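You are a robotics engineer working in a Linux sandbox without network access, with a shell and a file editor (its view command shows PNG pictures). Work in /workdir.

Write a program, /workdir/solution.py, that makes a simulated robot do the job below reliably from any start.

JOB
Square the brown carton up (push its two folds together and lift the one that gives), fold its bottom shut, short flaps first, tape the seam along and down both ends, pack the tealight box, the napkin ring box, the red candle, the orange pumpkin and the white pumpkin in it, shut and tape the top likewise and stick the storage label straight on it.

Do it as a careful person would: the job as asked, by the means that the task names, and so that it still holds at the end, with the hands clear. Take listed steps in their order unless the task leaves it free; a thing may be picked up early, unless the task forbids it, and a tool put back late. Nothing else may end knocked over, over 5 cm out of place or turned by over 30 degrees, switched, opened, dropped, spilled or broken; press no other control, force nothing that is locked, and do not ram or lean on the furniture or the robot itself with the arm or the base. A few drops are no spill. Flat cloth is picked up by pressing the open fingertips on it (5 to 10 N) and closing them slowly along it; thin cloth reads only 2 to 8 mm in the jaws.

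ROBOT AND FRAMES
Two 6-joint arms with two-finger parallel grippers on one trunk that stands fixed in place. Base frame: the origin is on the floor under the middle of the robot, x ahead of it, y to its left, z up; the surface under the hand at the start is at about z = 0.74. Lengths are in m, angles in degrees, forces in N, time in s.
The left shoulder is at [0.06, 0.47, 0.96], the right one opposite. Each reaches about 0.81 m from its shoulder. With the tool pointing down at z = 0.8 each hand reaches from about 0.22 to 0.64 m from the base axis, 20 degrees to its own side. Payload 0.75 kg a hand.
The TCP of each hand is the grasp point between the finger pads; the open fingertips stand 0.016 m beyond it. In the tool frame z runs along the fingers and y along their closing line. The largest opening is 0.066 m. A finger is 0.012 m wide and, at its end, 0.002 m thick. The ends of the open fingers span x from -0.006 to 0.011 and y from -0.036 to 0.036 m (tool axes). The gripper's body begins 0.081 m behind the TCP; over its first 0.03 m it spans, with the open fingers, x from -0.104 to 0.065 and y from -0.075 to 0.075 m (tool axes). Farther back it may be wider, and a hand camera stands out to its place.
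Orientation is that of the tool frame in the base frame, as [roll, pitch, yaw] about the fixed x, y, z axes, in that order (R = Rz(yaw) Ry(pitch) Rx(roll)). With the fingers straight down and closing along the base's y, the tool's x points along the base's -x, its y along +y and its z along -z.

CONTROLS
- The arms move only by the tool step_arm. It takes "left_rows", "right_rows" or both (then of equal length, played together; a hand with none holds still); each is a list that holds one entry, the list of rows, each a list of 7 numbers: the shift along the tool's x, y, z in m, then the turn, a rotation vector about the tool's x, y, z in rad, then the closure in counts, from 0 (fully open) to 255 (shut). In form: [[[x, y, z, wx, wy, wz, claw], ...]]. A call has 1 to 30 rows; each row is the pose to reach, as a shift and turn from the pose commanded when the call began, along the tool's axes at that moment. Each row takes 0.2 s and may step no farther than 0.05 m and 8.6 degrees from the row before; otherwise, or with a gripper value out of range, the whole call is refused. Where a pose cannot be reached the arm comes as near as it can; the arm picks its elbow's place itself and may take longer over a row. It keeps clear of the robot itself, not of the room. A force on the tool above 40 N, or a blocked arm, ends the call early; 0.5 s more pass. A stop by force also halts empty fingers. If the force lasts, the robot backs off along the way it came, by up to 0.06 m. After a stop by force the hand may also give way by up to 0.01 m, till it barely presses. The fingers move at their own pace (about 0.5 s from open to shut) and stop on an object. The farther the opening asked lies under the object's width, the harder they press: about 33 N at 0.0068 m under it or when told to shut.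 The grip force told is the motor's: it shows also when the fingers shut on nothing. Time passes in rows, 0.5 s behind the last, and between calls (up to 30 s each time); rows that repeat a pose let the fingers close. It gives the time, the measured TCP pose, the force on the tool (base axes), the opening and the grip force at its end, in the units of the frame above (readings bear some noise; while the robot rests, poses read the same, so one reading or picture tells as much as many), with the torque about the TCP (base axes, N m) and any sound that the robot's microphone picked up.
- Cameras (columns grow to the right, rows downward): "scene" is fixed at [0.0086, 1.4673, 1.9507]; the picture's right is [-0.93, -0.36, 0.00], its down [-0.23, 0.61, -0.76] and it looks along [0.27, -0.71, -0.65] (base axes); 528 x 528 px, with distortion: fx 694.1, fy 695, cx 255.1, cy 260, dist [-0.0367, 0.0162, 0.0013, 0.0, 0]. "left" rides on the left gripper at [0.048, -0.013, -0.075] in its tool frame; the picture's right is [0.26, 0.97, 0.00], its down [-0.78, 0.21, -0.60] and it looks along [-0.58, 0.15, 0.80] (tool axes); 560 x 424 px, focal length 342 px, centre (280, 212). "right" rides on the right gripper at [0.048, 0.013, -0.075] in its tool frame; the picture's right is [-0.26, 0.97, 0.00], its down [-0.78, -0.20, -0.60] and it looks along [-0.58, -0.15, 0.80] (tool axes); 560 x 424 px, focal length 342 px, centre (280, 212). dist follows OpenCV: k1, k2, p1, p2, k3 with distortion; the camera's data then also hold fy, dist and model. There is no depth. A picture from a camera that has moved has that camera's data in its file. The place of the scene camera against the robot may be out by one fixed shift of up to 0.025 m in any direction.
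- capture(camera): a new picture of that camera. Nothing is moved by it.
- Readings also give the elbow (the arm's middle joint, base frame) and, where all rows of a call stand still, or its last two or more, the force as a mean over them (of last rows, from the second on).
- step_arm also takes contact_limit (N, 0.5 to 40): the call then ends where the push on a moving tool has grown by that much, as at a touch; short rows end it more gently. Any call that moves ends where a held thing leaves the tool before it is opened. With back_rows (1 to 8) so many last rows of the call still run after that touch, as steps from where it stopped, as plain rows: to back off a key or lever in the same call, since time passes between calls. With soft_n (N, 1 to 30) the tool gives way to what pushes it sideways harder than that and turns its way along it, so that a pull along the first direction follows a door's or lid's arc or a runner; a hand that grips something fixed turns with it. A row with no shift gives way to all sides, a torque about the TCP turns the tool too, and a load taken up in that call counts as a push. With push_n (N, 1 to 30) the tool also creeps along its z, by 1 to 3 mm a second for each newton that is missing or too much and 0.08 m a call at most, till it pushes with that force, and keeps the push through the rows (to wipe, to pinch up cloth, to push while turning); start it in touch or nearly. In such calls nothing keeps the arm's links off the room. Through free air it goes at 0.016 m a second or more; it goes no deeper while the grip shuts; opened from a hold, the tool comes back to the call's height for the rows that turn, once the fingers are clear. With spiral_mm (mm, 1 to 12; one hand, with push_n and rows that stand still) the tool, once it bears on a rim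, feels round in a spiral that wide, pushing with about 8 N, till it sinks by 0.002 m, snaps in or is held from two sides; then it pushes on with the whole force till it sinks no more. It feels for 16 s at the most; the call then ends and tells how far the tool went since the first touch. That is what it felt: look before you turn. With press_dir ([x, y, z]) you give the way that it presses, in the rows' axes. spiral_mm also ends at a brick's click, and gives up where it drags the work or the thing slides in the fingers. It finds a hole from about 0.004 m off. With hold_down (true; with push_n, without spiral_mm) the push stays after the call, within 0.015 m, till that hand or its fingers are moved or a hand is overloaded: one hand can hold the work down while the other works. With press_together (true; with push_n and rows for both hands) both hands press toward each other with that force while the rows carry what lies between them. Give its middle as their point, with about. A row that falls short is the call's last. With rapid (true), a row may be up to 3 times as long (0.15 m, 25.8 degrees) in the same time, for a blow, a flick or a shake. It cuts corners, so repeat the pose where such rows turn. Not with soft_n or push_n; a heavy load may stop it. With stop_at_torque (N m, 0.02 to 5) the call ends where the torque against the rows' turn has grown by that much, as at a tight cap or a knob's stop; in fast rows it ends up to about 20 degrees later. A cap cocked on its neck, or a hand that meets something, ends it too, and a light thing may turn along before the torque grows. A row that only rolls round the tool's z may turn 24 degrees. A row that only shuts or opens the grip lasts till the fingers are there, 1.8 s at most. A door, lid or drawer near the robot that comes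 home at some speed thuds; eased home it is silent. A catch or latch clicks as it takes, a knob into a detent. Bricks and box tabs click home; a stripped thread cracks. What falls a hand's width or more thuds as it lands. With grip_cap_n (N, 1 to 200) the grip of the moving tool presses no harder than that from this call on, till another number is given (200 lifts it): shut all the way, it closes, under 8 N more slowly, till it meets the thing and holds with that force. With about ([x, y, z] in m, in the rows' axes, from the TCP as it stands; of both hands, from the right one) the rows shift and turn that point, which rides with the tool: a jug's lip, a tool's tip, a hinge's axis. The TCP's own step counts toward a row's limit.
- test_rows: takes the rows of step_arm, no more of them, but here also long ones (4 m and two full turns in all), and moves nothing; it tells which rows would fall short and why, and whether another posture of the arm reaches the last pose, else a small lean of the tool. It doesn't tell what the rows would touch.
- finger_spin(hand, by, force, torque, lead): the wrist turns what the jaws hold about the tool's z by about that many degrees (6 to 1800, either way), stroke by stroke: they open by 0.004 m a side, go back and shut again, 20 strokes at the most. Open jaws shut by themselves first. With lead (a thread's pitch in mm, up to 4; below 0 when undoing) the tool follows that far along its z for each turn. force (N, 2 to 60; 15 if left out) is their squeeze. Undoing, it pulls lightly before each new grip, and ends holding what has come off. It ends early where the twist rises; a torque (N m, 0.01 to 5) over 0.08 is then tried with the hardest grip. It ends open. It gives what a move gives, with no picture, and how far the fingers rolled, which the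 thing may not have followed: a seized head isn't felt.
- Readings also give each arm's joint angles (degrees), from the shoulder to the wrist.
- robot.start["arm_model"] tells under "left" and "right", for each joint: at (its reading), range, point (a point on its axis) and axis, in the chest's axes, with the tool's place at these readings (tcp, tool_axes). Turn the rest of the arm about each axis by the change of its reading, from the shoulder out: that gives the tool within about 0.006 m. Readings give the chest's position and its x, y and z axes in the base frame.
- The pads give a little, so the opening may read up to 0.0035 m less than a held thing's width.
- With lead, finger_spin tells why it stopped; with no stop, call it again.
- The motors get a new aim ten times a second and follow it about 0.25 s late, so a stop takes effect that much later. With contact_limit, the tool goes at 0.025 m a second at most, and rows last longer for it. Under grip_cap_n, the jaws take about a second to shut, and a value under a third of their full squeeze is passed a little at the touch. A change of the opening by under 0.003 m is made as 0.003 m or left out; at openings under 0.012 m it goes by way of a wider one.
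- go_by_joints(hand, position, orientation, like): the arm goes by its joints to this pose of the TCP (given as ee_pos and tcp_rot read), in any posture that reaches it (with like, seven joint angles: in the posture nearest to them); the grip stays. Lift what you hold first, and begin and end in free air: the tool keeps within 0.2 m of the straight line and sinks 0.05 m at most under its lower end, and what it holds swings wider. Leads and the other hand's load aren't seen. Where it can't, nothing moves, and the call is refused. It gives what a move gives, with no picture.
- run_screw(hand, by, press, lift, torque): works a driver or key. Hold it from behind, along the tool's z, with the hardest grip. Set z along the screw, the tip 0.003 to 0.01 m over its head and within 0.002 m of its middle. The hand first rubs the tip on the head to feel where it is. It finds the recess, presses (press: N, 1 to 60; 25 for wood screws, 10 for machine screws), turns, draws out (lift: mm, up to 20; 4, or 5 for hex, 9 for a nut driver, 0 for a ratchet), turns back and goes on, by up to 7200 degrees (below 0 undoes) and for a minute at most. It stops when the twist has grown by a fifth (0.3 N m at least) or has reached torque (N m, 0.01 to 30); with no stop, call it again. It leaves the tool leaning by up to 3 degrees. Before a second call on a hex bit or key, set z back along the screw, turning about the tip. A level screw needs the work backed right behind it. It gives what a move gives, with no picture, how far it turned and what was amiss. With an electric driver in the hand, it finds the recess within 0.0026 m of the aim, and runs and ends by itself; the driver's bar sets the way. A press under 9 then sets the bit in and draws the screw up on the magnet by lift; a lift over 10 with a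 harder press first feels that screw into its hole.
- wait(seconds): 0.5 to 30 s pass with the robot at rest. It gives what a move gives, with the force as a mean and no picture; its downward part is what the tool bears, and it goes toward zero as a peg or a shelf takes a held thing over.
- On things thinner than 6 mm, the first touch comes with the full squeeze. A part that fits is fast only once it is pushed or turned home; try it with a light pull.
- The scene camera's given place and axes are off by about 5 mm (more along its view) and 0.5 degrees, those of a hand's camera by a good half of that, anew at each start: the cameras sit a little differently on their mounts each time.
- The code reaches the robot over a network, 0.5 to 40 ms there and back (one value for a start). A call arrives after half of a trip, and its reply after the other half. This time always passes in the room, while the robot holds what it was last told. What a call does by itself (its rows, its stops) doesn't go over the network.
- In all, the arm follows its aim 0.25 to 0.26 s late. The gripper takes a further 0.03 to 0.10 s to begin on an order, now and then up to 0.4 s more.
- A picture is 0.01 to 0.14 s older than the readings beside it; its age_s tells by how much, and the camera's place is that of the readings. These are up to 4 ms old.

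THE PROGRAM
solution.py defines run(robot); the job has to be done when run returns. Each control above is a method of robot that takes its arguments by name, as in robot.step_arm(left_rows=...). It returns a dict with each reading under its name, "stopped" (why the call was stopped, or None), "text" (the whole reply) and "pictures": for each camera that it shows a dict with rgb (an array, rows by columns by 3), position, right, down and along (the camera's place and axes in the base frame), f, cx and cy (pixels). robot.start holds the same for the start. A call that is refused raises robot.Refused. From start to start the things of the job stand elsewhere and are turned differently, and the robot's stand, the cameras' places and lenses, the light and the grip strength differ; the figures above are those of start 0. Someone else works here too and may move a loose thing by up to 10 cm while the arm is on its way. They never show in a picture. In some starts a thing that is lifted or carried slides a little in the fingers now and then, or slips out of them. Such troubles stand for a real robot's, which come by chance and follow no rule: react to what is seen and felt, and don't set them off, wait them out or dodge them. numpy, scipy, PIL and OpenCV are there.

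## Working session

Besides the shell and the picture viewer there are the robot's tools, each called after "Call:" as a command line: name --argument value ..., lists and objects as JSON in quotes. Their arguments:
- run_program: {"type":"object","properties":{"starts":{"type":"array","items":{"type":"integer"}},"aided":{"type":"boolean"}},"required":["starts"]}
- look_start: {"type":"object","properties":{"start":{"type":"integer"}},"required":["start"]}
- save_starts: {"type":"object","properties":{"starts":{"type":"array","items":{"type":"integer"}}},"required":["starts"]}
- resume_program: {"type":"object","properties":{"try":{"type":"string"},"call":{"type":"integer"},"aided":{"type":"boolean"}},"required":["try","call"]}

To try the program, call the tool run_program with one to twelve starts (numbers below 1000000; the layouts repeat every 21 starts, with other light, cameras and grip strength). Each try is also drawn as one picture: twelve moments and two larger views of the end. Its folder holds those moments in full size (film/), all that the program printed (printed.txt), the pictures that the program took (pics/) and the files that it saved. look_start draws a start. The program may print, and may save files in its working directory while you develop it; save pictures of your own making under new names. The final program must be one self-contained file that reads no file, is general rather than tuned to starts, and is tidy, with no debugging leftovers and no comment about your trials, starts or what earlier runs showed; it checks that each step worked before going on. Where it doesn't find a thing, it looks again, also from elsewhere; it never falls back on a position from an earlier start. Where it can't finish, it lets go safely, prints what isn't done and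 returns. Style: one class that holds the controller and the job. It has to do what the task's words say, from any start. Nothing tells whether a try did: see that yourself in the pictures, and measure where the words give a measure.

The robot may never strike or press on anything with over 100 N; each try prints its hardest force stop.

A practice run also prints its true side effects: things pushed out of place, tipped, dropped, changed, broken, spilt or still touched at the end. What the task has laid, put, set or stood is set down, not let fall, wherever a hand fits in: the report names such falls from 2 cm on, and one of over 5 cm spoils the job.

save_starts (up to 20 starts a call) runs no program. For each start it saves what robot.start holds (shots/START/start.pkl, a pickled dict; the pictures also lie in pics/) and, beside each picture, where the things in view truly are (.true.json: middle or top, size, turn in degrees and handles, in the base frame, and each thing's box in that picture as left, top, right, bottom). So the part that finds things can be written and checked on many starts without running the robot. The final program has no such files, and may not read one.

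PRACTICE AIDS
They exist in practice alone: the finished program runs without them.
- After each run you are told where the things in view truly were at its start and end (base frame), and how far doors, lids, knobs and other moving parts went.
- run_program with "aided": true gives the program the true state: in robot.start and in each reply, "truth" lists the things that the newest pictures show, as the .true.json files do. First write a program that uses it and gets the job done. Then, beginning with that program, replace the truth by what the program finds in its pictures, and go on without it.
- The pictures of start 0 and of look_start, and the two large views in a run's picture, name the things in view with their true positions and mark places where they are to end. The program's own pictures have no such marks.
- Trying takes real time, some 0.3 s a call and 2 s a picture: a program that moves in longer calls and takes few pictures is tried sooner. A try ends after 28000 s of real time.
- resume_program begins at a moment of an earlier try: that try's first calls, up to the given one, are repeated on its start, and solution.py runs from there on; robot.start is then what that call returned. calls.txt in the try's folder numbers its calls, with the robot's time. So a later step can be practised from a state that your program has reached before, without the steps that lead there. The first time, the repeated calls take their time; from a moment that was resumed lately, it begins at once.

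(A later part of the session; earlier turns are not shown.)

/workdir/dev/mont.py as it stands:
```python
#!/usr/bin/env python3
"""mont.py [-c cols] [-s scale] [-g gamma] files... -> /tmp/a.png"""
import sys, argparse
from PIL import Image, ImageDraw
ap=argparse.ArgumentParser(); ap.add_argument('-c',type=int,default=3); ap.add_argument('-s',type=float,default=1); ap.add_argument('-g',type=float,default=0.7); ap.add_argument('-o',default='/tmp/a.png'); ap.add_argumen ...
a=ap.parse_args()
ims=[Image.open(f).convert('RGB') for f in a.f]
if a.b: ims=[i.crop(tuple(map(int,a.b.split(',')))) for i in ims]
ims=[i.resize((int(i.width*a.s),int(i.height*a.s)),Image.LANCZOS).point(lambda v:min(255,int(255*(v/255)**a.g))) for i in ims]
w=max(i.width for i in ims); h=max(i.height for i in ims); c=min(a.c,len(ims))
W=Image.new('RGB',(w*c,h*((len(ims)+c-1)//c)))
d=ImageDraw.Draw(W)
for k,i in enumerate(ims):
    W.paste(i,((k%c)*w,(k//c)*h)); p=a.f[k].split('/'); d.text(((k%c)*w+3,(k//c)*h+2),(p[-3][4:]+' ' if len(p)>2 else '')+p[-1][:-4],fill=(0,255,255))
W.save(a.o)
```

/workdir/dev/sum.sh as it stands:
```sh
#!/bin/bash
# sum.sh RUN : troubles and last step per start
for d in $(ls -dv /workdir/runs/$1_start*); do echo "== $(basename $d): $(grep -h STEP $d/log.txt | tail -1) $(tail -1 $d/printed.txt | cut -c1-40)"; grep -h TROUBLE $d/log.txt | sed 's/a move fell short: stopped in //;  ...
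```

Call:
run_program --starts '[0,1,2,3,4,5]' --aided true

```text
start 0: the program ran to its end; ended at 645 s after 358 calls; force stops 0; side effects: none; picture: runs/072_start0/film.png
truly, at the start (base frame, m): brown carton middle [0.428, 0.234, 0.742], turned -93.0 degrees; tealight box middle [0.667, 0.209, 0.758], turned 122.0 degrees; brown carton inside top [0.378, 0.236, 0.828], turned -93.0 degrees; napkin ring box middle [0.525, 0.462, 0.76], turned 131.0 degrees; red candle middle [0.642, 0.418, 0.761], turned 70.0 degrees; orange pumpkin middle [0.35, 0.408, 0.762], turned -89.0 degrees; white pumpkin middle [0.342, 0.518, 0.762], turned -148.0 degrees; storage label middle [0.709, -0.255, 0.815], turned -104.0 degrees; brown carton back bottom flap middle [0.321, 0.069, 0.752], turned to 0.0 degrees (shut 90.0, open 0.0); brown carton back wall middle [0.42, 0.064, 0.752], turned to 178.0 degrees (shut 90.0, open 0.0); brown carton front bottom flap middle [0.329, 0.239, 0.742], turned to 0.0 degrees (shut 90.0, open 0.0); brown carton back top flap middle [0.519, 0.06, 0.752], turned to 0.0 degrees (shut 90.0, open 0.0); brown carton left bottom flap middle [0.335, 0.273, 0.749], turned to 0.0 degrees (shut 90.0, open 0.0); brown carton left wall middle [0.429, 0.269, 0.749], turned to 2.0 degrees (shut 90.0, open 0.0); brown carton front top flap middle [0.526, 0.229, 0.742], turned to 0.0 degrees (shut 90.0, open 0.0); brown carton left top flap middle [0.524, 0.265, 0.749], turned to 0.0 degrees (shut 90.0, open 0.0)
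truly, at the end (base frame, m): tealight box middle [0.667, 0.209, 0.758], turned 122.0 degrees; brown carton inside top [0.288, -0.066, 0.828], turned -93.0 degrees; napkin ring box middle [0.525, 0.462, 0.76], turned 131.0 degrees; red candle middle [0.642, 0.418, 0.761], turned 70.0 degrees; orange pumpkin middle [0.35, 0.408, 0.762], turned -89.0 degrees; white pumpkin middle [0.342, 0.518, 0.762], turned -148.0 degrees; storage label middle [0.709, -0.255, 0.815], turned -104.0 degrees; brown carton back wall middle [0.337, -0.076, 0.915], turned to 92.2 degrees (shut 90.0, open 0.0); brown carton left wall middle [0.344, 0.049, 0.829], turned to 87.8 degrees (shut 90.0, open 0.0); brown carton right wall middle [0.33, -0.194, 0.829], turned to 87.8 degrees (shut 90.0, open 0.0); brown carton back top flap middle [0.435, -0.081, 0.915], turned to 0.7 degrees (shut 90.0, open 0.0); brown carton left top flap middle [0.439, 0.043, 0.829], turned to 1.5 degrees (shut 90.0, open 0.0); brown carton back bottom flap middle [0.281, -0.073, 0.872], turned to 90.2 degrees (shut 90.0, open 0.0); brown carton left bottom flap middle [0.29, 0.009, 0.827], turned to 89.9 degrees (shut 90.0, open 0.0); brown carton right top flap middle [0.425, -0.199, 0.828], turned to 1.2 degrees (shut 90.0, open 0.0); brown carton front bottom flap middle [0.282, -0.066, 0.785], turned to 90.2 degrees (shut 90.0, open 0.0)
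truly, parts that move: brown carton back bottom flap turns from 90 (shut) to 0 (open) degrees: 0 at the start, -4.1 to 90.3 on the way, 90.2 at the end; brown carton back wall turns from 90 (shut) to 0 (open) degrees: 178 at the start, 45 to 178 on the way, 92.2 at the end; brown carton front bottom flap turns from 90 (shut) to 0 (open) degrees: 0 at the start, -3.3 to 90.3 on the way, 90.2 at the end; brown carton back top flap turns from 90 (shut) to 0 (open) degrees: 0 at the start, 0 to 1.3 on the way, 0.7 at the end; brown carton left bottom flap turns from 90 (shut) to 0 (open) degrees: 0 at the start, 0 to 132.4 on the way, 89.9 at the end; brown carton left wall turns from 90 (shut) to 0 (open) degrees: 2 at the start, 2 to 135 on the way, 87.8 at the end; brown carton front top flap turns from 90 (shut) to 0 (open) degrees: 0 at the start, 0 to 1.9 on the way, 0.4 at the end; brown carton left top flap turns from 90 (shut) to 0 (open) degrees: 0 at the start, 0 to 2.3 on the way, 1.5 at the end
Not done: set it upright; pack the tealight box; pack the napkin ring box; pack the red candle; pack the orange pumpkin; pack the white pumpkin; fold the top's short flaps; fold the top's long flaps; tape the top and put the gun back; stick the label on; bring the hands clear.

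start 1: the program ran to its end; ended at 453 s after 246 calls; force stops 0; side effects: tape gun is still touched; picture: runs/072_start1/film.png
truly, at the start (base frame, m): brown carton middle [0.45, 0.085, 0.742], turned -90.0 degrees; tealight box middle [0.555, 0.48, 0.758], turned -160.0 degrees; brown carton inside top [0.4, 0.085, 0.828], turned -90.0 degrees; napkin ring box middle [0.46, 0.36, 0.76], turned 80.0 degrees; red candle middle [0.641, 0.157, 0.761], turned 159.0 degrees; orange pumpkin middle [0.371, 0.466, 0.762], turned -78.0 degrees; white pumpkin middle [0.514, 0.253, 0.762], turned 175.0 degrees; storage label middle [0.675, -0.34, 0.815], turned -90.0 degrees; brown carton back bottom flap middle [0.351, -0.085, 0.752], turned to 0.0 degrees (shut 90.0, open 0.0); brown carton front bottom flap middle [0.351, 0.085, 0.742], turned to 0.0 degrees (shut 90.0, open 0.0); brown carton back wall middle [0.45, -0.085, 0.752], turned to 178.0 degrees (shut 90.0, open 0.0); brown carton left bottom flap middle [0.355, 0.12, 0.749], turned to 0.0 degrees (shut 90.0, open 0.0); brown carton left wall middle [0.45, 0.12, 0.749], turned to 2.0 degrees (shut 90.0, open 0.0); brown carton back top flap middle [0.549, -0.085, 0.752], turned to 0.0 degrees (shut 90.0, open 0.0); brown carton front top flap middle [0.549, 0.085, 0.742], turned to 0.0 degrees (shut 90.0, open 0.0); brown carton left top flap middle [0.545, 0.12, 0.749], turned to 0.0 degrees (shut 90.0, open 0.0)
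truly, at the end (base frame, m): brown carton middle [0.313, -0.069, 0.881], turned -56.0 degrees; tealight box middle [0.555, 0.48, 0.758], turned -160.0 degrees; napkin ring box middle [0.46, 0.36, 0.76], turned 80.0 degrees; red candle middle [0.641, 0.157, 0.761], turned 159.0 degrees; orange pumpkin middle [0.371, 0.466, 0.762], turned -78.0 degrees; white pumpkin middle [0.514, 0.253, 0.762], turned 175.0 degrees; storage label middle [0.675, -0.34, 0.815], turned -90.0 degrees; red tape gun middle [0.54, -0.183, 1.185], turned 34.0 degrees; brown carton front bottom flap middle [0.342, -0.049, 0.963], turned to 53.2 degrees (shut 90.0, open 0.0); brown carton back bottom flap middle [0.433, 0.004, 0.964], turned to 52.2 degrees (shut 90.0, open 0.0); brown carton right bottom flap middle [0.432, -0.088, 0.934], turned to 88.9 degrees (shut 90.0, open 0.0); brown carton left bottom flap middle [0.342, 0.041, 0.934], turned to 88.9 degrees (shut 90.0, open 0.0); brown carton right wall middle [0.455, -0.124, 0.881], turned to 87.7 degrees (shut 90.0, open 0.0); brown carton left wall middle [0.319, 0.078, 0.881], turned to 87.7 degrees (shut 90.0, open 0.0); brown carton back wall middle [0.461, 0.023, 0.881], turned to 92.3 degrees (shut 90.0, open 0.0)
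truly, parts that move: brown carton back bottom flap turns from 90 (shut) to 0 (open) degrees: 0 at the start, -5.2 to 90.3 on the way, 52.2 at the end; brown carton front bottom flap turns from 90 (shut) to 0 (open) degrees: 0 at the start, -4.6 to 90.3 on the way, 53.2 at the end; brown carton back wall turns from 90 (shut) to 0 (open) degrees: 178 at the start, 45.2 to 178 on the way, 92.3 at the end; brown carton left bottom flap turns from 90 (shut) to 0 (open) degrees: 0 at the start, 0 to 124.9 on the way, 88.9 at the end; brown carton left wall turns from 90 (shut) to 0 (open) degrees: 2 at the start, 2 to 134.8 on the way, 87.7 at the end; brown carton back top flap turns from 90 (shut) to 0 (open) degrees: 0 at the start, 0 to 1.7 on the way, 0.9 at the end; brown carton front top flap turns from 90 (shut) to 0 (open) degrees: 0 at the start, 0 to 1.2 on the way, 1.2 at the end; brown carton left top flap turns from 90 (shut) to 0 (open) degrees: 0 at the start, 0 to 0 on the way, 0 at the end
Not done: tape the bottom and put the gun back; lay it down; set it upright; pack the tealight box; pack the napkin ring box; pack the red candle; pack the orange pumpkin; pack the white pumpkin; fold the top's short flaps; fold the top's long flaps; tape the top and put the gun back; stick the label on; bring the hands clear.

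start 2: the program ran to its end; ended at 619 s after 336 calls; force stops 0; side effects: tape gun is still touched; picture: runs/072_start2/film.png
truly, at the start (base frame, m): brown carton middle [0.5, -0.015, 0.742], turned -90.0 degrees; tealight box middle [0.458, 0.287, 0.758], turned 24.0 degrees; brown carton inside top [0.45, -0.015, 0.828], turned -90.0 degrees; napkin ring box middle [0.707, 0.177, 0.76], turned -99.0 degrees; red candle middle [0.455, 0.159, 0.761], turned -153.0 degrees; orange pumpkin middle [0.454, 0.38, 0.762], turned 103.0 degrees; white pumpkin middle [0.367, 0.191, 0.762], turned 41.0 degrees; storage label middle [0.725, -0.44, 0.815], turned -90.0 degrees; brown carton front bottom flap middle [0.401, -0.015, 0.742], turned to 0.0 degrees (shut 90.0, open 0.0); brown carton left bottom flap middle [0.405, 0.02, 0.749], turned to 0.0 degrees (shut 90.0, open 0.0); brown carton back bottom flap middle [0.401, -0.185, 0.752], turned to 0.0 degrees (shut 90.0, open 0.0); brown carton left wall middle [0.5, 0.02, 0.749], turned to 2.0 degrees (shut 90.0, open 0.0); brown carton back wall middle [0.5, -0.185, 0.752], turned to 178.0 degrees (shut 90.0, open 0.0); brown carton left top flap middle [0.595, 0.02, 0.749], turned to 0.0 degrees (shut 90.0, open 0.0); brown carton front top flap middle [0.599, -0.015, 0.742], turned to 0.0 degrees (shut 90.0, open 0.0); brown carton back top flap middle [0.599, -0.185, 0.752], turned to 0.0 degrees (shut 90.0, open 0.0)
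truly, at the end (base frame, m): brown carton middle [0.338, -0.095, 0.881], turned -55.0 degrees; tealight box middle [0.458, 0.287, 0.758], turned 24.0 degrees; brown carton inside top [0.409, -0.045, 0.931], turned -55.0 degrees; napkin ring box middle [0.707, 0.177, 0.76], turned -99.0 degrees; red candle middle [0.455, 0.159, 0.761], turned -153.0 degrees; orange pumpkin middle [0.454, 0.38, 0.762], turned 103.0 degrees; white pumpkin middle [0.367, 0.191, 0.762], turned 41.0 degrees; storage label middle [0.725, -0.44, 0.815], turned -90.0 degrees; red tape gun middle [0.566, -0.208, 1.182], turned 37.0 degrees; brown carton front bottom flap middle [0.373, -0.07, 0.937], turned to 90.2 degrees (shut 90.0, open 0.0); brown carton back bottom flap middle [0.448, -0.025, 0.937], turned to 90.3 degrees (shut 90.0, open 0.0); brown carton left bottom flap middle [0.364, 0.016, 0.933], turned to 90.0 degrees (shut 90.0, open 0.0); brown carton left wall middle [0.34, 0.052, 0.881], turned to 87.7 degrees (shut 90.0, open 0.0); brown carton back wall middle [0.483, 0.0, 0.881], turned to 92.3 degrees (shut 90.0, open 0.0); brown carton front top flap middle [0.338, -0.094, 0.783], turned to 1.2 degrees (shut 90.0, open 0.0)
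truly, parts that move: brown carton front bottom flap turns from 90 (shut) to 0 (open) degrees: 0 at the start, -2.1 to 90.3 on the way, 90.2 at the end; brown carton left bottom flap turns from 90 (shut) to 0 (open) degrees: 0 at the start, 0 to 131.5 on the way, 90 at the end; brown carton back bottom flap turns from 90 (shut) to 0 (open) degrees: 0 at the start, -1.7 to 90.3 on the way, 90.3 at the end; brown carton left wall turns from 90 (shut) to 0 (open) degrees: 2 at the start, 2 to 135 on the way, 87.7 at the end; brown carton back wall turns from 90 (shut) to 0 (open) degrees: 178 at the start, 45 to 178 on the way, 92.3 at the end; brown carton left top flap turns from 90 (shut) to 0 (open) degrees: 0 at the start, 0 to 0 on the way, 0 at the end; brown carton front top flap turns from 90 (shut) to 0 (open) degrees: 0 at the start, 0 to 1.2 on the way, 1.2 at the end; brown carton back top flap turns from 90 (shut) to 0 (open) degrees: 0 at the start, 0 to 1 on the way, 0.6 at the end
Not done: tape the bottom and put the gun back; lay it down; set it upright; pack the tealight box; pack the napkin ring box; pack the red candle; pack the orange pumpkin; pack the white pumpkin; fold the top's short flaps; fold the top's long flaps; tape the top and put the gun back; stick the label on; bring the hands clear.

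start 3: the program ran to its end; ended at 532 s after 294 calls; force stops 0; side effects: tape gun is still touched; picture: runs/072_start3/film.png
truly, at the start (base frame, m): brown carton middle [0.466, -0.001, 0.742], turned -89.0 degrees; tealight box middle [0.663, 0.127, 0.758], turned 75.0 degrees; brown carton inside top [0.417, -0.002, 0.828], turned -89.0 degrees; napkin ring box middle [0.313, 0.28, 0.76], turned -95.0 degrees; red candle middle [0.636, 0.271, 0.761], turned -51.0 degrees; orange pumpkin middle [0.439, 0.178, 0.762], turned 4.0 degrees; white pumpkin middle [0.523, 0.253, 0.762], turned 107.0 degrees; storage label middle [0.777, -0.422, 0.815], turned -63.0 degrees; brown carton back bottom flap middle [0.371, -0.173, 0.752], turned to 0.0 degrees (shut 90.0, open 0.0); brown carton right bottom flap middle [0.376, -0.208, 0.745], turned to -0.0 degrees (shut 90.0, open 0.0); brown carton front bottom flap middle [0.367, -0.003, 0.742], turned to 0.0 degrees (shut 90.0, open 0.0); brown carton back wall middle [0.47, -0.171, 0.752], turned to 178.0 degrees (shut 90.0, open 0.0); brown carton left bottom flap middle [0.37, 0.032, 0.749], turned to 0.0 degrees (shut 90.0, open 0.0); brown carton right wall middle [0.47, -0.207, 0.745], turned to 2.0 degrees (shut 90.0, open 0.0); brown carton left wall middle [0.465, 0.034, 0.749], turned to 2.0 degrees (shut 90.0, open 0.0); brown carton left top flap middle [0.56, 0.036, 0.749], turned to 0.0 degrees (shut 90.0, open 0.0)
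truly, at the end (base frame, m): brown carton middle [0.3, -0.058, 0.881], turned -51.0 degrees; tealight box middle [0.663, 0.127, 0.758], turned 75.0 degrees; brown carton inside top [0.367, -0.003, 0.931], turned -51.0 degrees; red candle middle [0.636, 0.271, 0.761], turned -51.0 degrees; storage label middle [0.777, -0.422, 0.815], turned -63.0 degrees; red tape gun middle [0.548, -0.185, 1.15], turned 38.0 degrees; brown carton front bottom flap middle [0.333, -0.031, 0.937], turned to 90.0 degrees (shut 90.0, open 0.0); brown carton right bottom flap middle [0.42, -0.066, 0.933], turned to 89.7 degrees (shut 90.0, open 0.0); brown carton back bottom flap middle [0.405, 0.019, 0.937], turned to 90.0 degrees (shut 90.0, open 0.0); brown carton right wall middle [0.446, -0.1, 0.881], turned to 87.8 degrees (shut 90.0, open 0.0); brown carton right top flap middle [0.446, -0.1, 0.787], turned to 0.0 degrees (shut 90.0, open 0.0)
truly, parts that move: brown carton back bottom flap turns from 90 (shut) to 0 (open) degrees: 0 at the start, -0.4 to 90.3 on the way, 90 at the end; brown carton right bottom flap turns from 90 (shut) to 0 (open) degrees: -0 at the start, -0 to 127.5 on the way, 89.7 at the end; brown carton front bottom flap turns from 90 (shut) to 0 (open) degrees: 0 at the start, 0 to 90.3 on the way, 90 at the end; brown carton back wall turns from 90 (shut) to 0 (open) degrees: 178 at the start, 45 to 178 on the way, 92.2 at the end; brown carton left bottom flap turns from 90 (shut) to 0 (open) degrees: 0 at the start, 0 to 128.5 on the way, 89.7 at the end; brown carton right wall turns from 90 (shut) to 0 (open) degrees: 2 at the start, 2 to 135 on the way, 87.8 at the end; brown carton left wall turns from 90 (shut) to 0 (open) degrees: 2 at the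 start, 2 to 135 on the way, 87.8 at the end; brown carton left top flap turns from 90 (shut) to 0 (open) degrees: 0 at the start, 0 to 0 on the way, 0 at the end
Not done: tape the bottom and put the gun back; lay it down; set it upright; pack the tealight box; pack the napkin ring box; pack the red candle; pack the orange pumpkin; pack the white pumpkin; fold the top's short flaps; fold the top's long flaps; tape the top and put the gun back; stick the label on; bring the hands clear.

start 4: the program ran to its end; ended at 503 s after 280 calls; force stops 0; side effects: tape gun is still touched; picture: runs/072_start4/film.png
truly, at the start (base frame, m): brown carton middle [0.326, 0.064, 0.742], turned -86.0 degrees; tealight box middle [0.476, 0.435, 0.758], turned 132.0 degrees; brown carton inside top [0.277, 0.06, 0.828], turned -86.0 degrees; napkin ring box middle [0.307, 0.352, 0.76], turned 16.0 degrees; red candle middle [0.655, 0.123, 0.761], turned 97.0 degrees; orange pumpkin middle [0.438, 0.31, 0.762], turned 76.0 degrees; white pumpkin middle [0.571, 0.2, 0.762], turned 41.0 degrees; storage label middle [0.646, -0.39, 0.815], turned -91.0 degrees; brown carton back wall middle [0.34, -0.105, 0.752], turned to 178.0 degrees (shut 90.0, open 0.0); brown carton back top flap middle [0.438, -0.097, 0.752], turned to 0.0 degrees (shut 90.0, open 0.0); brown carton back bottom flap middle [0.241, -0.113, 0.752], turned to 0.0 degrees (shut 90.0, open 0.0); brown carton left wall middle [0.324, 0.099, 0.749], turned to 2.0 degrees (shut 90.0, open 0.0); brown carton front top flap middle [0.425, 0.072, 0.742], turned to 0.0 degrees (shut 90.0, open 0.0); brown carton front bottom flap middle [0.228, 0.057, 0.742], turned to 0.0 degrees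 (shut 90.0, open 0.0); brown carton left top flap middle [0.418, 0.107, 0.749], turned to 0.0 degrees (shut 90.0, open 0.0); brown carton left bottom flap middle [0.229, 0.092, 0.749], turned to 0.0 degrees (shut 90.0, open 0.0)
truly, at the end (base frame, m): brown carton middle [0.301, -0.068, 0.881], turned -55.0 degrees; tealight box middle [0.476, 0.435, 0.758], turned 132.0 degrees; napkin ring box middle [0.307, 0.352, 0.76], turned 16.0 degrees; red candle middle [0.655, 0.123, 0.761], turned 97.0 degrees; orange pumpkin middle [0.438, 0.31, 0.762], turned 76.0 degrees; white pumpkin middle [0.571, 0.2, 0.762], turned 41.0 degrees; storage label middle [0.646, -0.39, 0.815], turned -91.0 degrees; red tape gun middle [0.528, -0.187, 1.151], turned 36.0 degrees; brown carton front bottom flap middle [0.33, -0.048, 0.963], turned to 53.3 degrees (shut 90.0, open 0.0); brown carton back bottom flap middle [0.418, 0.007, 0.963], turned to 53.3 degrees (shut 90.0, open 0.0); brown carton left bottom flap middle [0.327, 0.043, 0.934], turned to 88.9 degrees (shut 90.0, open 0.0); brown carton right bottom flap middle [0.421, -0.084, 0.934], turned to 88.9 degrees (shut 90.0, open 0.0); brown carton right wall middle [0.445, -0.12, 0.881], turned to 87.7 degrees (shut 90.0, open 0.0); brown carton left wall middle [0.303, 0.079, 0.881], turned to 87.7 degrees (shut 90.0, open 0.0); brown carton back wall middle [0.447, 0.027, 0.881], turned to 92.3 degrees (shut 90.0, open 0.0)
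truly, parts that move: brown carton back wall turns from 90 (shut) to 0 (open) degrees: 178 at the start, 46.3 to 178 on the way, 92.3 at the end; brown carton back top flap turns from 90 (shut) to 0 (open) degrees: 0 at the start, 0 to 1.5 on the way, 0.4 at the end; brown carton back bottom flap turns from 90 (shut) to 0 (open) degrees: 0 at the start, -5.7 to 90.3 on the way, 53.3 at the end; brown carton left wall turns from 90 (shut) to 0 (open) degrees: 2 at the start, 2 to 133.7 on the way, 87.7 at the end; brown carton front top flap turns from 90 (shut) to 0 (open) degrees: 0 at the start, 0 to 1.6 on the way, 1.6 at the end; brown carton front bottom flap turns from 90 (shut) to 0 (open) degrees: 0 at the start, -4.7 to 90.3 on the way, 53.3 at the end; brown carton left top flap turns from 90 (shut) to 0 (open) degrees: 0 at the start, 0 to 0 on the way, -0 at the end; brown carton left bottom flap turns from 90 (shut) to 0 (open) degrees: 0 at the start, 0 to 126.9 on the way, 88.9 at the end
Not done: tape the bottom and put the gun back; lay it down; set it upright; pack the tealight box; pack the napkin ring box; pack the red candle; pack the orange pumpkin; pack the white pumpkin; fold the top's short flaps; fold the top's long flaps; tape the top and put the gun back; stick the label on; bring the hands clear.

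start 5: the program ran to its end; ended at 1630 s after 929 calls; force stops 0; side effects: tape gun is still touched; picture: runs/072_start5/film.png
truly, at the start (base frame, m): brown carton middle [0.45, -0.015, 0.742], turned -90.0 degrees; tealight box middle [0.5, 0.196, 0.758], turned 86.0 degrees; brown carton inside top [0.4, -0.015, 0.828], turned -90.0 degrees; napkin ring box middle [0.525, 0.389, 0.76], turned -142.0 degrees; red candle middle [0.638, 0.074, 0.761], turned 150.0 degrees; orange pumpkin middle [0.412, 0.186, 0.762], turned -51.0 degrees; white pumpkin middle [0.377, 0.388, 0.762], turned 151.0 degrees; storage label middle [0.675, -0.44, 0.815], turned -90.0 degrees; brown carton back bottom flap middle [0.351, -0.185, 0.752], turned to 0.0 degrees (shut 90.0, open 0.0); brown carton front bottom flap middle [0.351, -0.015, 0.742], turned to 0.0 degrees (shut 90.0, open 0.0); brown carton right bottom flap middle [0.355, -0.22, 0.745], turned to -0.0 degrees (shut 90.0, open 0.0); brown carton left bottom flap middle [0.355, 0.02, 0.749], turned to 0.0 degrees (shut 90.0, open 0.0); brown carton back wall middle [0.45, -0.185, 0.752], turned to 178.0 degrees (shut 90.0, open 0.0); brown carton left wall middle [0.45, 0.02, 0.749], turned to 2.0 degrees (shut 90.0, open 0.0); brown carton right wall middle [0.45, -0.22, 0.745], turned to 2.0 degrees (shut 90.0, open 0.0); brown carton back top flap middle [0.549, -0.185, 0.752], turned to 0.0 degrees (shut 90.0, open 0.0)
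truly, at the end (base frame, m): brown carton middle [0.474, 0.009, 0.797], turned -53.0 degrees; storage label middle [0.675, -0.44, 0.815], turned -90.0 degrees; brown carton left top flap middle [0.361, 0.018, 0.849], turned to 90.0 degrees (shut 90.0, open 0.0); brown carton front top flap middle [0.44, -0.017, 0.853], turned to 90.3 degrees (shut 90.0, open 0.0); brown carton back top flap middle [0.374, -0.075, 0.853], turned to 90.3 degrees (shut 90.0, open 0.0); red tape gun middle [0.447, -0.099, 1.006], turned 89.0 degrees; brown carton left wall middle [0.333, 0.051, 0.797], turned to 87.9 degrees (shut 90.0, open 0.0); brown carton back wall middle [0.34, -0.101, 0.797], turned to 92.1 degrees (shut 90.0, open 0.0); brown carton right top flap middle [0.454, -0.109, 0.849], turned to 90.0 degrees (shut 90.0, open 0.0); brown carton right wall middle [0.481, -0.143, 0.797], turned to 87.9 degrees (shut 90.0, open 0.0)
truly, parts that move: brown carton back bottom flap turns from 90 (shut) to 0 (open) degrees: 0 at the start, -4.8 to 90.3 on the way, 90 at the end; brown carton front bottom flap turns from 90 (shut) to 0 (open) degrees: 0 at the start, -4.4 to 90.3 on the way, 90 at the end; brown carton right bottom flap turns from 90 (shut) to 0 (open) degrees: -0 at the start, -0 to 128.2 on the way, 89.7 at the end; brown carton left bottom flap turns from 90 (shut) to 0 (open) degrees: 0 at the start, 0 to 129.3 on the way, 89.7 at the end; brown carton back wall turns from 90 (shut) to 0 (open) degrees: 178 at the start, 45 to 178 on the way, 92.1 at the end; brown carton left wall turns from 90 (shut) to 0 (open) degrees: 2 at the start, 2 to 135 on the way, 87.9 at the end; brown carton right wall turns from 90 (shut) to 0 (open) degrees: 2 at the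 start, 2 to 135 on the way, 87.9 at the end; brown carton back top flap turns from 90 (shut) to 0 (open) degrees: 0 at the start, -2.5 to 90.3 on the way, 90.3 at the end
Not done: tape the top and put the gun back; stick the label on; bring the hands clear.
```

```bash
cd /workdir; dev/sum.sh 072
```

```text
== 072_start0: [358 645s] STEP let_go Not done: set it upright; pack the teali
[309 561s] 1 set_upright the fingers miss the carton's flap @ set_upright:1371
[328 599s] 2 set_upright the fingers miss the carton's flap @ set_upright:1371
[343 622s] 3 set_upright the left hand has no reach for its pinch @ set_upright:1366 begin:737 plan:731
[356 642s] 4 set_upright the left hand has no reach for its pinch @ set_upright:1366 begin:737 plan:731
== 072_start1: [246 454s] STEP let_go Not done: tape the bottom and put the gu
[202 366s] 1 seal the tape gun does not hang as it should @ seal:1878 tape_seam:1544 measure_gun:1535
[216 394s] 2 seal the tape gun does not hang as it should @ seal:1878 tape_seam:1544 measure_gun:1535
[230 422s] 3 seal the tape gun does not hang as it should @ seal:1878 tape_seam:1544 measure_gun:1535
[244 451s] 4 seal the tape gun does not hang as it should @ seal:1878 tape_seam:1544 measure_gun:1535
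== 072_start2: [336 619s] STEP let_go Not done: tape the bottom and put the gu
[279 476s] 1 seal the roller runs off its way @ seal:1878 tape_seam:1582 stamp:1649 roller_miss:1625
[302 536s] 2 seal the tape gun does not hang as it should @ seal:1878 tape_seam:1544 measure_gun:1535
[318 576s] 3 seal the tape gun does not hang as it should @ seal:1878 tape_seam:1544 measure_gun:1535
[334 617s] 4 seal the tape gun does not hang as it should @ seal:1878 tape_seam:1544 measure_gun:1535
== 072_start3: [294 532s] STEP let_go Not done: tape the bottom and put the gu
[247 432s] 1 seal the roller runs off its way @ seal:1878 tape_seam:1574 roll_along:1667 roller_miss:1625
[264 467s] 2 seal the tape gun does not hang as it should @ seal:1878 tape_seam:1544 measure_gun:1535
[278 498s] 3 seal the tape gun does not hang as it should @ seal:1878 tape_seam:1544 measure_gun:1535
[292 530s] 4 seal the tape gun does not hang as it should @ seal:1878 tape_seam:1544 measure_gun:1535
== 072_start4: [280 503s] STEP let_go Not done: tape the bottom and put the gu
[231 402s] 1 seal the roller runs off its way @ seal:1878 tape_seam:1571 stamp_wall:1658 stamp:1649 roller_miss:1625
[250 444s] 2 seal the tape gun does not hang as it should @ seal:1878 tape_seam:1544 measure_gun:1535
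[264 472s] 3 seal the tape gun does not hang as it should @ seal:1878 tape_seam:1544 measure_gun:1535
[278 501s] 4 seal the tape gun does not hang as it should @ seal:1878 tape_seam:1544 measure_gun:1535
== 072_start5: [929 1630s] STEP let_go Not done: tape the top and put the gun b
[636 1141s] 1 seal2 the roller runs off its way @ seal:1878 tape_seam:1584 roll_along:1667 roller_miss:1625
[758 1337s] 2 seal2 the roller runs off its way @ seal:1878 tape_seam:1584 roll_along:1667 roller_miss:1625
[848 1496s] 3 seal2 the left hand cannot reach [0.37  0.013 0.893] @ seal:1878 tape_seam:1579 hold:1559 move:565 track:549 posture:474
[927 1629s] 4 seal2 the left hand cannot reach [0.369 0.014 0.895] @ seal:1878 tape_seam:1579 hold:1559 move:565 track:549 posture:474
```

```bash
cd /workdir; for s in 0 1 2 3 4 5; do echo == $s; grep -E "gun fit|grasp tape|learn" runs/072_start$s/log.txt | cut -c1-110 | head -7; done; grep -A32 "gun fit" runs/072_start4/log.txt | head -14 | cut -c1-150
```

```text
== 0
[164 306s] grasp tape gun 0.0218 33.3
[173 332s] gun fit q0.38 [ 1. -1. -5.] [-0.7  0.   0.3]
[190 363s] learn [  -1 -132   31] true [   1 -138   28] sw [1 0] w21.6 F8 q2 -2.0 
[223 400s] learn [   1 -118   69] true [   2 -123   67] sw [1 0] w21.6 F5 q2 -0.3 rip
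== 1
[193 344s] grasp tape gun 0.0227 28.0
[202 366s] gun fit q0.05 [0. 0. 9.] [ 0.4 -3.5 -0.6]
[216 394s] gun fit q0.05 [-3.  0. 18.] [ 0.3 12.7 -0.1]
[230 422s] gun fit q0.06 [-4.  1. 17.] [ 0.4 11.5 -0.2]
[244 451s] gun fit q0.07 [-4. -0. 17.] [-0.1 11.8 -0.4]
== 2
[178 333s] grasp tape gun 0.0218 30.8
[187 359s] gun fit q0.46 [-4. -1. -7.] [ 0.1 -0.6 -0. ]
[207 395s] learn [   0 -129   31] true [  -3 -135   27] sw [0 0] w21.8 F9 q2 -2.1 
[246 436s] learn [   3 -115   78] true [   0 -114   67] sw [0 0] w21.8 F10 q2 0.6 riprip
[302 536s] gun fit q0.05 [ 7.  0. -8.] [ -0.  -16.7   0. ]
[318 576s] gun fit q0.15 [-0. -0. 10.] [-1.4 27.5  0.6]
[334 617s] gun fit q0.15 [-0. -1. 11.] [-1.8 28.3  0.1]
== 3
[183 334s] grasp tape gun 0.0229 32.6
[192 355s] gun fit q0.44 [-2. -0. -6.] [-0.   2.3 -0.4]
[209 390s] learn [  -1 -132   30] true [  -1 -136   25] sw [1 0] w21.6 F9 q2 -2.1 
[246 431s] learn [  -7 -123   54] true [ -11 -135   34] sw [0 3] w22.1 F4 q2 -0.5 riprip
[264 467s] gun fit q0.09 [-1.  1.  9.] [ 0.4 19.9  0.1]
[278 498s] gun fit q0.09 [ 3.  1. 15.] [ 0.  23.3  0. ]
[292 530s] gun fit q0.09 [ 1.  0. 12.] [-0.3 21.3  0. ]
== 4
[175 316s] grasp tape gun 0.0221 20.7
[184 342s] gun fit q0.37 [ 8. -2. 21.] [-0.2 22.3  0. ]
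[206 376s] learn [  -4 -131   30] true [  -3 -137   25] sw [0 1] w21.9 F6 q2 -1.8 
[250 444s] gun fit q0.23 [ 2. -3. 23.] [ 0.6 23.3 -0.4]
[264 472s] gun fit q0.23 [ 2. -3. 22.] [ 0.4 21.9 -0.6]
[278 501s] gun fit q0.22 [ 3. -2. 23.] [ 0.8 23.  -0.4]
== 5
[181 334s] grasp tape gun 0.0217 28.9
[191 361s] gun fit q0.44 [ 0. -1.  4.] [0.2 3.9 0.6]
[212 399s] learn [   0 -134   31] true [   3 -136   28] sw [0 0] w21.7 F9 q2 -2.1 
[243 434s] learn [  -1 -115   69] true [   0 -121   67] sw [1 1] w21.7 F2 q2 -0.1 rip
[536 1000s] grasp tape gun 0.0217 29.3
[545 1026s] gun fit q0.46 [-0. -1.  1.] [-1.   0.3 -0.7]
[565 1058s] learn [   0 -130   32] true [   0 -135   28] sw [0 1] w21.7 F9 q2 -2.2 snap
[184 342s] gun fit q0.37 [ 8. -2. 21.] [-0.2 22.3  0. ]
[184 342s]  [  71 -168  157] true [  75 -167  160] sw [1 0] w21.9 F7 q2 -1.8 
[190 350s] carton q0.60 err [-0. -2.  1.] y0.1 skew -2.4 [53. 89. 55. 90.]
[190 350s]  bbf=51.7 fbf=53.2 lbf=88.9 rbf=88.9 rw=87.8 C(307 -78 881 y-54 t90)
[190 350s] plan right roll [-40, 40] 50
[192 360s] plan left bear [0, 0.06, 90, 40] 50
[199 369s] hold lw=87.7 C(307 -75 883 y-54 t90) |l e0,0,0 F-3.8,6.3,16 w65.1 |r e3,0,-3 F0.7,-0.2,-0 w21.9
[206 376s] learn [  -4 -131   30] true [  -3 -137   25] sw [0 1] w21.9 F6 q2 -1.8 
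[211 383s] 4.8 [  -2 -119   14] true [  -8 -137  -16] sw [-2 10] w24.0 F8 q2 -1.9 
[212 384s] 5.6 [  -4 -114   14] true [ -11 -137  -21] sw [-3 12] w24.6 F10 q2 -1.9 
[213 385s] 6.4 [  -4 -110   17] true [ -13 -137  -21] sw [-4 13] w25.1 F10 q2 -1.9 
[220 391s] 4.8 [  -5 -117   23] true [ -21 -136  -11] sw [-5 11] w24.0 F11 q2 -1.7 
[221 392s] 5.6 [  -5 -112   25] true [ -22 -136  -13] sw [-6 12] w24.6 F8 q2 -1.7 
[222 394s] 6.4 [  -5 -108   27] true [ -22 -134  -13] sw [-6 13] w25.1 F10 q2 -1.7 
```

```bash
cd /workdir/runs && f=$(for s in 1 4 3; do n=$(grep "gun fit" 072_start$s/log.txt | sed -n "$([ $s = 1 ] && echo 1 || echo 2)p" | sed 's/\[\([0-9]*\) .*/\1/'); printf "072_start$s/v/%04d_fit.jpg 072_start$s/v/%04d_fit.jpg " $((n-3)) $n; done); ls $f; python ../dev/mont.py -c3 -s0.75 $f
```

```text
072_start1/v/0199_fit.jpg
072_start1/v/0202_fit.jpg
072_start3/v/0261_fit.jpg
072_start3/v/0264_fit.jpg
072_start4/v/0247_fit.jpg
072_start4/v/0250_fit.jpg
```

View /tmp/a.png

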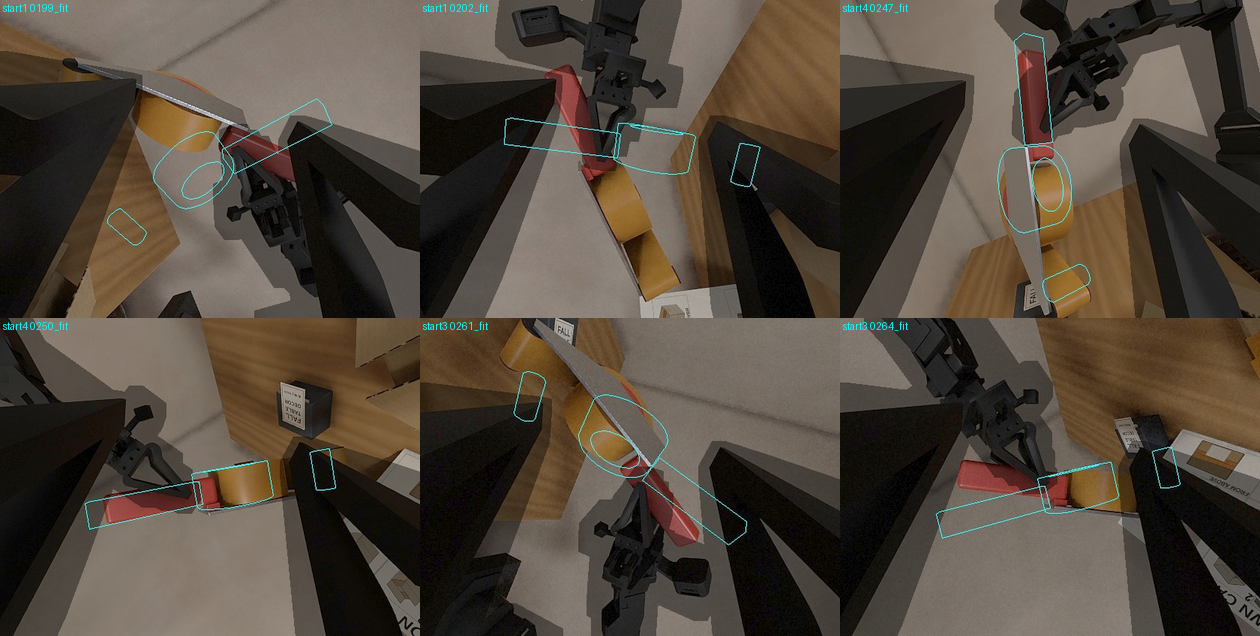

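```bash
cd /workdir && for s in 0 1 2 3 4 5; do echo $s $(grep -hE "plan right (take|lift|roll|lay)" runs/072_start$s/log.txt | cut -d' ' -f5- | head -7); done; f(){ sed -n "/^\[$2 /,/^\[$3 /p" runs/072_start$1/log.txt | grep -v "!! step_arm None" | sed 's/ [0-9]*s\]/]/; s/  */ /g; s/\[ /[/g' | cut -c1-120; }; echo == 3; f 3 209 247; echo == 2; grep -E "true|plan" runs/072_start2/log.txt | awk -F'[[ ]' '$2>=207 && $2<=279' | sed 's/ [0-9]*s\]/]/; s/  */ /g; s/\[ /[/g' | cut -c1-120
```

```text
0 take [55, 3] 19 lift [40, 3] 9 roll [-40, 60] 50 lay [40, 3] 8
1 take [55, 7] 19 lift [55, 7] 28
2 take [55, 0] 18 lift [55, 0] 26 roll [-40, 60] 50
3 take [55, 7] 20 lift [55, 7] 50 roll [-40, 60] 50
4 take [55, 3] 19 lift [40, 3] 15 roll [-40, 40] 50
5 take [55, 0] 17 lift [55, 0] 27 roll [-40, 60] 50 lay [55, 0] 26 take [55, 0] 17 lift [55, 0] 26 roll [-40, 50] 24
== 3
[209] learn [-1 -132 30] true [-1 -136 25] sw [1 0] w21.6 F9 q2 -2.1 
[214] 4.8 [1 -132 12] true [1 -135 -6] sw [1 4] w22.3 F10 q2 -2.0 
[215] 5.6 [1 -127 13] true [1 -136 -13] sw [0 7] w22.9 F12 q2 -2.0 
[216] 6.4 [-1 -123 11] true [-3 -136 -17] sw [0 8] w23.1 F11 q2 -2.0 
[222] 4.8 [-1 -133 17] true [-3 -135 -3] sw [0 4] w22.3 F11 q2 -2.0 rip
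[227] 4.8 [0 -132 30] true [0 -135 8] sw [1 5] w22.5 F10 q2 -2.1 
[231] 4.8 [-1 -131 40] true [-3 -136 14] sw [0 6] w22.7 F13 q2 -2.1 rip
[235] 4.8 [0 -131 50] true [-2 -135 23] sw [0 6] w22.7 F12 q2 -2.1 rip
[239] 5 [-3 -135 54] true [-5 -134 35] sw [0 1] w21.6 F3 q2 -0.6 
[246] learn [-7 -123 54] true [-11 -135 34] sw [0 3] w22.1 F4 q2 -0.5 riprip
[247] 0.0 [-14 -122 42] true [-20 -135 7] sw [-1 3] w22.1 F5 q2 -0.6 ripriprip
== 2
[207] learn [0 -129 31] true [-3 -135 27] sw [0 0] w21.8 F9 q2 -2.1 
[214] 4.8 [2 -131 12] true [2 -135 4] sw [1 4] w22.2 F12 q2 -2.2 rip
[221] 4.8 [0 -129 21] true [-3 -134 11] sw [1 4] w22.6 F10 q2 -2.1 
[225] 4.8 [1 -129 31] true [-1 -134 19] sw [1 5] w22.6 F11 q2 -2.1 riprip
[229] 4.8 [-1 -129 41] true [-2 -133 29] sw [1 4] w22.6 F11 q2 -2.0 rip
[233] 4.8 [0 -129 51] true [-1 -133 38] sw [1 4] w22.6 F12 q2 -2.1 riprip
[239] 5 [-1 -134 56] true [-3 -133 47] sw [1 1] w21.8 F5 q2 -0.6 rip
[246] learn [3 -115 78] true [0 -114 67] sw [0 0] w21.8 F10 q2 0.6 riprip
[247] 0.0 [-5 -115 68] true [-5 -114 67] sw [1 0] w21.8 F3 q2 -0.5 riprip
[248] 0.0 [-5 -101 69] true [-5 -100 67] sw [1 0] w21.8 F4 q2 -0.4 
[249] 0.4 [-4 -80 68] true [-6 -79 67] sw [0 0] w21.8 F8 q2 0.4 rip
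[250] 0.4 [-2 -62 68] true [-2 -60 68] sw [1 -1] w21.8 F9 q2 0.7 rip
[251] 0.4 [-1 -45 68] true [-2 -42 68] sw [1 -1] w21.8 F10 q2 0.6 rip
[252] 0.4 [-1 -27 69] true [-4 -25 68] sw [0 -1] w21.8 F9 q2 0.7 rip
[253] 0.4 [-1 -9 68] true [-3 -8 67] sw [0 0] w21.8 F11 q2 0.7 rip
[253] plan left bear [0.06, 0.05, 45, 50] 15
[261] 0.0 [0 6 68] true [-2 8 67] sw [1 -1] w21.8 F9 q2 0.6 rip
[262] 0.2 [0 26 68] true [-3 30 68] sw [1 -1] w21.8 F8 q2 0.5 rip
[263] 0.1 [1 40 68] true [-1 42 67] sw [1 -1] w21.8 F9 q2 0.5 
[264] 0.3 [0 59 67] true [-5 62 67] sw [0 -1] w21.8 F8 q2 0.5 rip
[265] 0.2 [1 73 67] true [-2 75 67] sw [0 -1] w21.8 F8 q2 0.5 rip
[266] 0.3 [1 90 67] true [-4 92 67] sw [0 0] w21.8 F9 q2 0.4 rip
[267] 0.4 [1 110 67] true [-4 113 67] sw [0 -1] w21.8 F8 q2 0.3 rip
[272] 7 [1 117 67] true [-4 120 68] sw [0 -1] w21.8 F7 q2 0.3 
[279] 5 [10 98 71] true [8 97 69] sw [0 0] w21.8 F6 q2 -1.9 
```

```bash
cd /workdir/runs && ls 072_start2/v | grep -E "^0(2[89]|3)" | grep jpg | tr '\n' ' '; echo; ls 072_start5/v | grep -E "^0(6|7|8)" | grep -E "left.jpg|scene" | tr '\n' ' '; echo; ls 072_start2/film; grep -E "true|plan|TROUB" 072_start5/log.txt | awk -F'[[ ]' '$2>=565 && $2<=637' | sed 's/ [0-9]*s\]/]/; s/  */ /g; s/\[ /[/g' | cut -c1-100 | sed -n '1,9p;22,40p'
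```

```text
0280_scene_trouble.jpg 0299_fit.jpg 0299_left.jpg 0302_fit.jpg 0302_left.jpg 0303_scene_trouble.jpg 0315_fit.jpg 0315_left.jpg 0318_fit.jpg 0318_left.jpg 0319_scene_trouble.jpg 0331_fit.jpg 0331_left.jpg 0334_fit.jpg 0334_left.jpg 0335_scene_trouble.jpg 
0637_scene_trouble.jpg 0656_left.jpg 0659_left.jpg 0662_left.jpg 0665_left.jpg 0759_scene_trouble.jpg 0778_left.jpg 0781_left.jpg 0784_left.jpg 0787_left.jpg 0849_scene_trouble.jpg 0864_left.jpg 0867_left.jpg 0870_left.jpg 0873_left.jpg 
00_0s.png
01_27s.png
02_82s.png
03_115s.png
04_148s.png
05_186s.png
06_237s.png
07_308s.png
08_385s.png
09_476s.png
10_567s.png
11_619s.png
[565] learn [0 -130 32] true [0 -135 28] sw [0 1] w21.7 F9 q2 -2.2 snap
[572] 4.8 [-1 -128 11] true [-2 -135 -2] sw [-1 5] w22.3 F11 q2 -2.2 rip
[578] 4.8 [0 -127 24] true [1 -134 10] sw [0 5] w22.3 F11 q2 -2.3 
[585] 4.8 [1 -126 32] true [1 -134 18] sw [0 5] w22.4 F12 q2 -2.2 rip
[590] 4.8 [0 -126 42] true [-2 -134 27] sw [0 5] w22.4 F11 q2 -2.3 
[594] 4.8 [0 -126 51] true [-2 -135 36] sw [-1 6] w22.4 F13 q2 -2.2 rip
[598] 5 [-1 -130 63] true [-3 -135 54] sw [0 3] w21.7 F4 q2 -0.4 riprip
[603] learn [3 -115 74] true [-1 -119 67] sw [-1 2] w21.7 F6 q2 0.1 ripriprip
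[604] 0.0 [-3 -114 69] true [-6 -117 68] sw [-1 2] w21.7 F1 q2 -1.0 ripriprip
[621] 0.2 [0 92 69] true [-2 90 67] sw [0 1] w21.7 F8 q2 0.4 rip
[622] 0.1 [1 107 69] true [-3 104 67] sw [-1 1] w21.7 F8 q2 0.4 rip
[626] 7 [0 117 69] true [-2 114 67] sw [0 2] w21.7 F9 q2 0.3 
[630] 5 [3 129 63] true [0 131 61] sw [-1 0] w21.8 F9 q2 -1.8 
[634] 0.0 [5 117 54] true [2 136 35] sw [-1 -7] w23.7 F3 q2 -0.5 rip
[635] 0.0 [6 116 47] true [2 137 26] sw [-2 -8] w23.7 F4 q2 -0.7 
[636] 0.2 [8 116 47] true [3 135 27] sw [-2 -8] w23.8 F5 q2 -0.2 snap
[636] TROUBLE 1 seal2 the roller runs off its way @ seal:1878 tape_seam:1584 roll_along:1667 roller_
```

```bash
cd /workdir/runs && python - <<'E'
import cv2,numpy as np
def c(f,b): 
    im=cv2.imread(f); 
    if b: im=im[b[1]:b[3],b[0]:b[2]]
    return cv2.resize((255*(im/255)**.7).astype(np.uint8),(420,318),interpolation=cv2.INTER_CUBIC)
T=[c('072_start2/v/0335_scene_trouble.jpg',(230,60,430,212)),c('072_start5/v/0662_left.jpg',0),c('072_start5/v/0665_left.jpg',0),c('072_start5/v/0784_left.jpg',0),c('072_start5/v/0873_left.jpg',0)]
import glob
T.append(c(sorted(glob.glob('072_start0/v/02[5-9]*_right.jpg'))[0],0))
cv2.imwrite('/tmp/a.png',np.vstack([np.hstack(T[:3]),np.hstack(T[3:])]))
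E
grep -E "true|plan|TROUB" 072_start5/log.txt | awk -F'[[ ]' '$2>=660 && $2<=758' | sed 's/.*true//; s/sw.*q2 [-0-9.]*//; s/  */ /g; s/\[ /[/g' | tr '\n' ';' | cut -c1-1100
```

```text
[665 1210s] plan right roll [-40, 50] 26;[667 1230s] plan left bear [0, 0.06, 90, 40] 50; [-109 -136 17] snap; [-111 -130 0] ; [-112 -131 -1] ; [-111 -131 -1] ; [-112 -130 8] ; [-112 -131 8] ; [-112 -131 8] ; [-114 -126 19] ; [-114 -127 17] ; [-113 -127 18] ; [-116 -127 27] ; [-116 -126 29] ; [-116 -127 27] ; [-118 -127 35] ; [-118 -127 35] ; [-117 -127 36] ; [-117 -126 53] ; [-114 -119 60] ; [-115 -118 59] ; [-116 -118 59] ; [-117 -106 59] ; [-116 -102 59] ; [-119 -84 58] ; [-117 -66 58] ; [-116 -51 58] ;[728 1300s] plan left bear [0.06, 0.05, 45, 50] 17; [-117 -49 59] ; [-118 -34 58] ; [-117 1 58] ; [-116 15 57] ; [-117 36 58] ; [-119 53 58] ; [-117 60 58] ; [-117 118 58] ; [-111 122 54] ; [-110 126 44] ; [-109 124 31] ; [-108 125 26] ;[758 1337s] TROUBLE 2 seal2 the roller runs off its way @ seal:1878 tape_seam:1584 roll_along:1667 roller_miss:1625;
```

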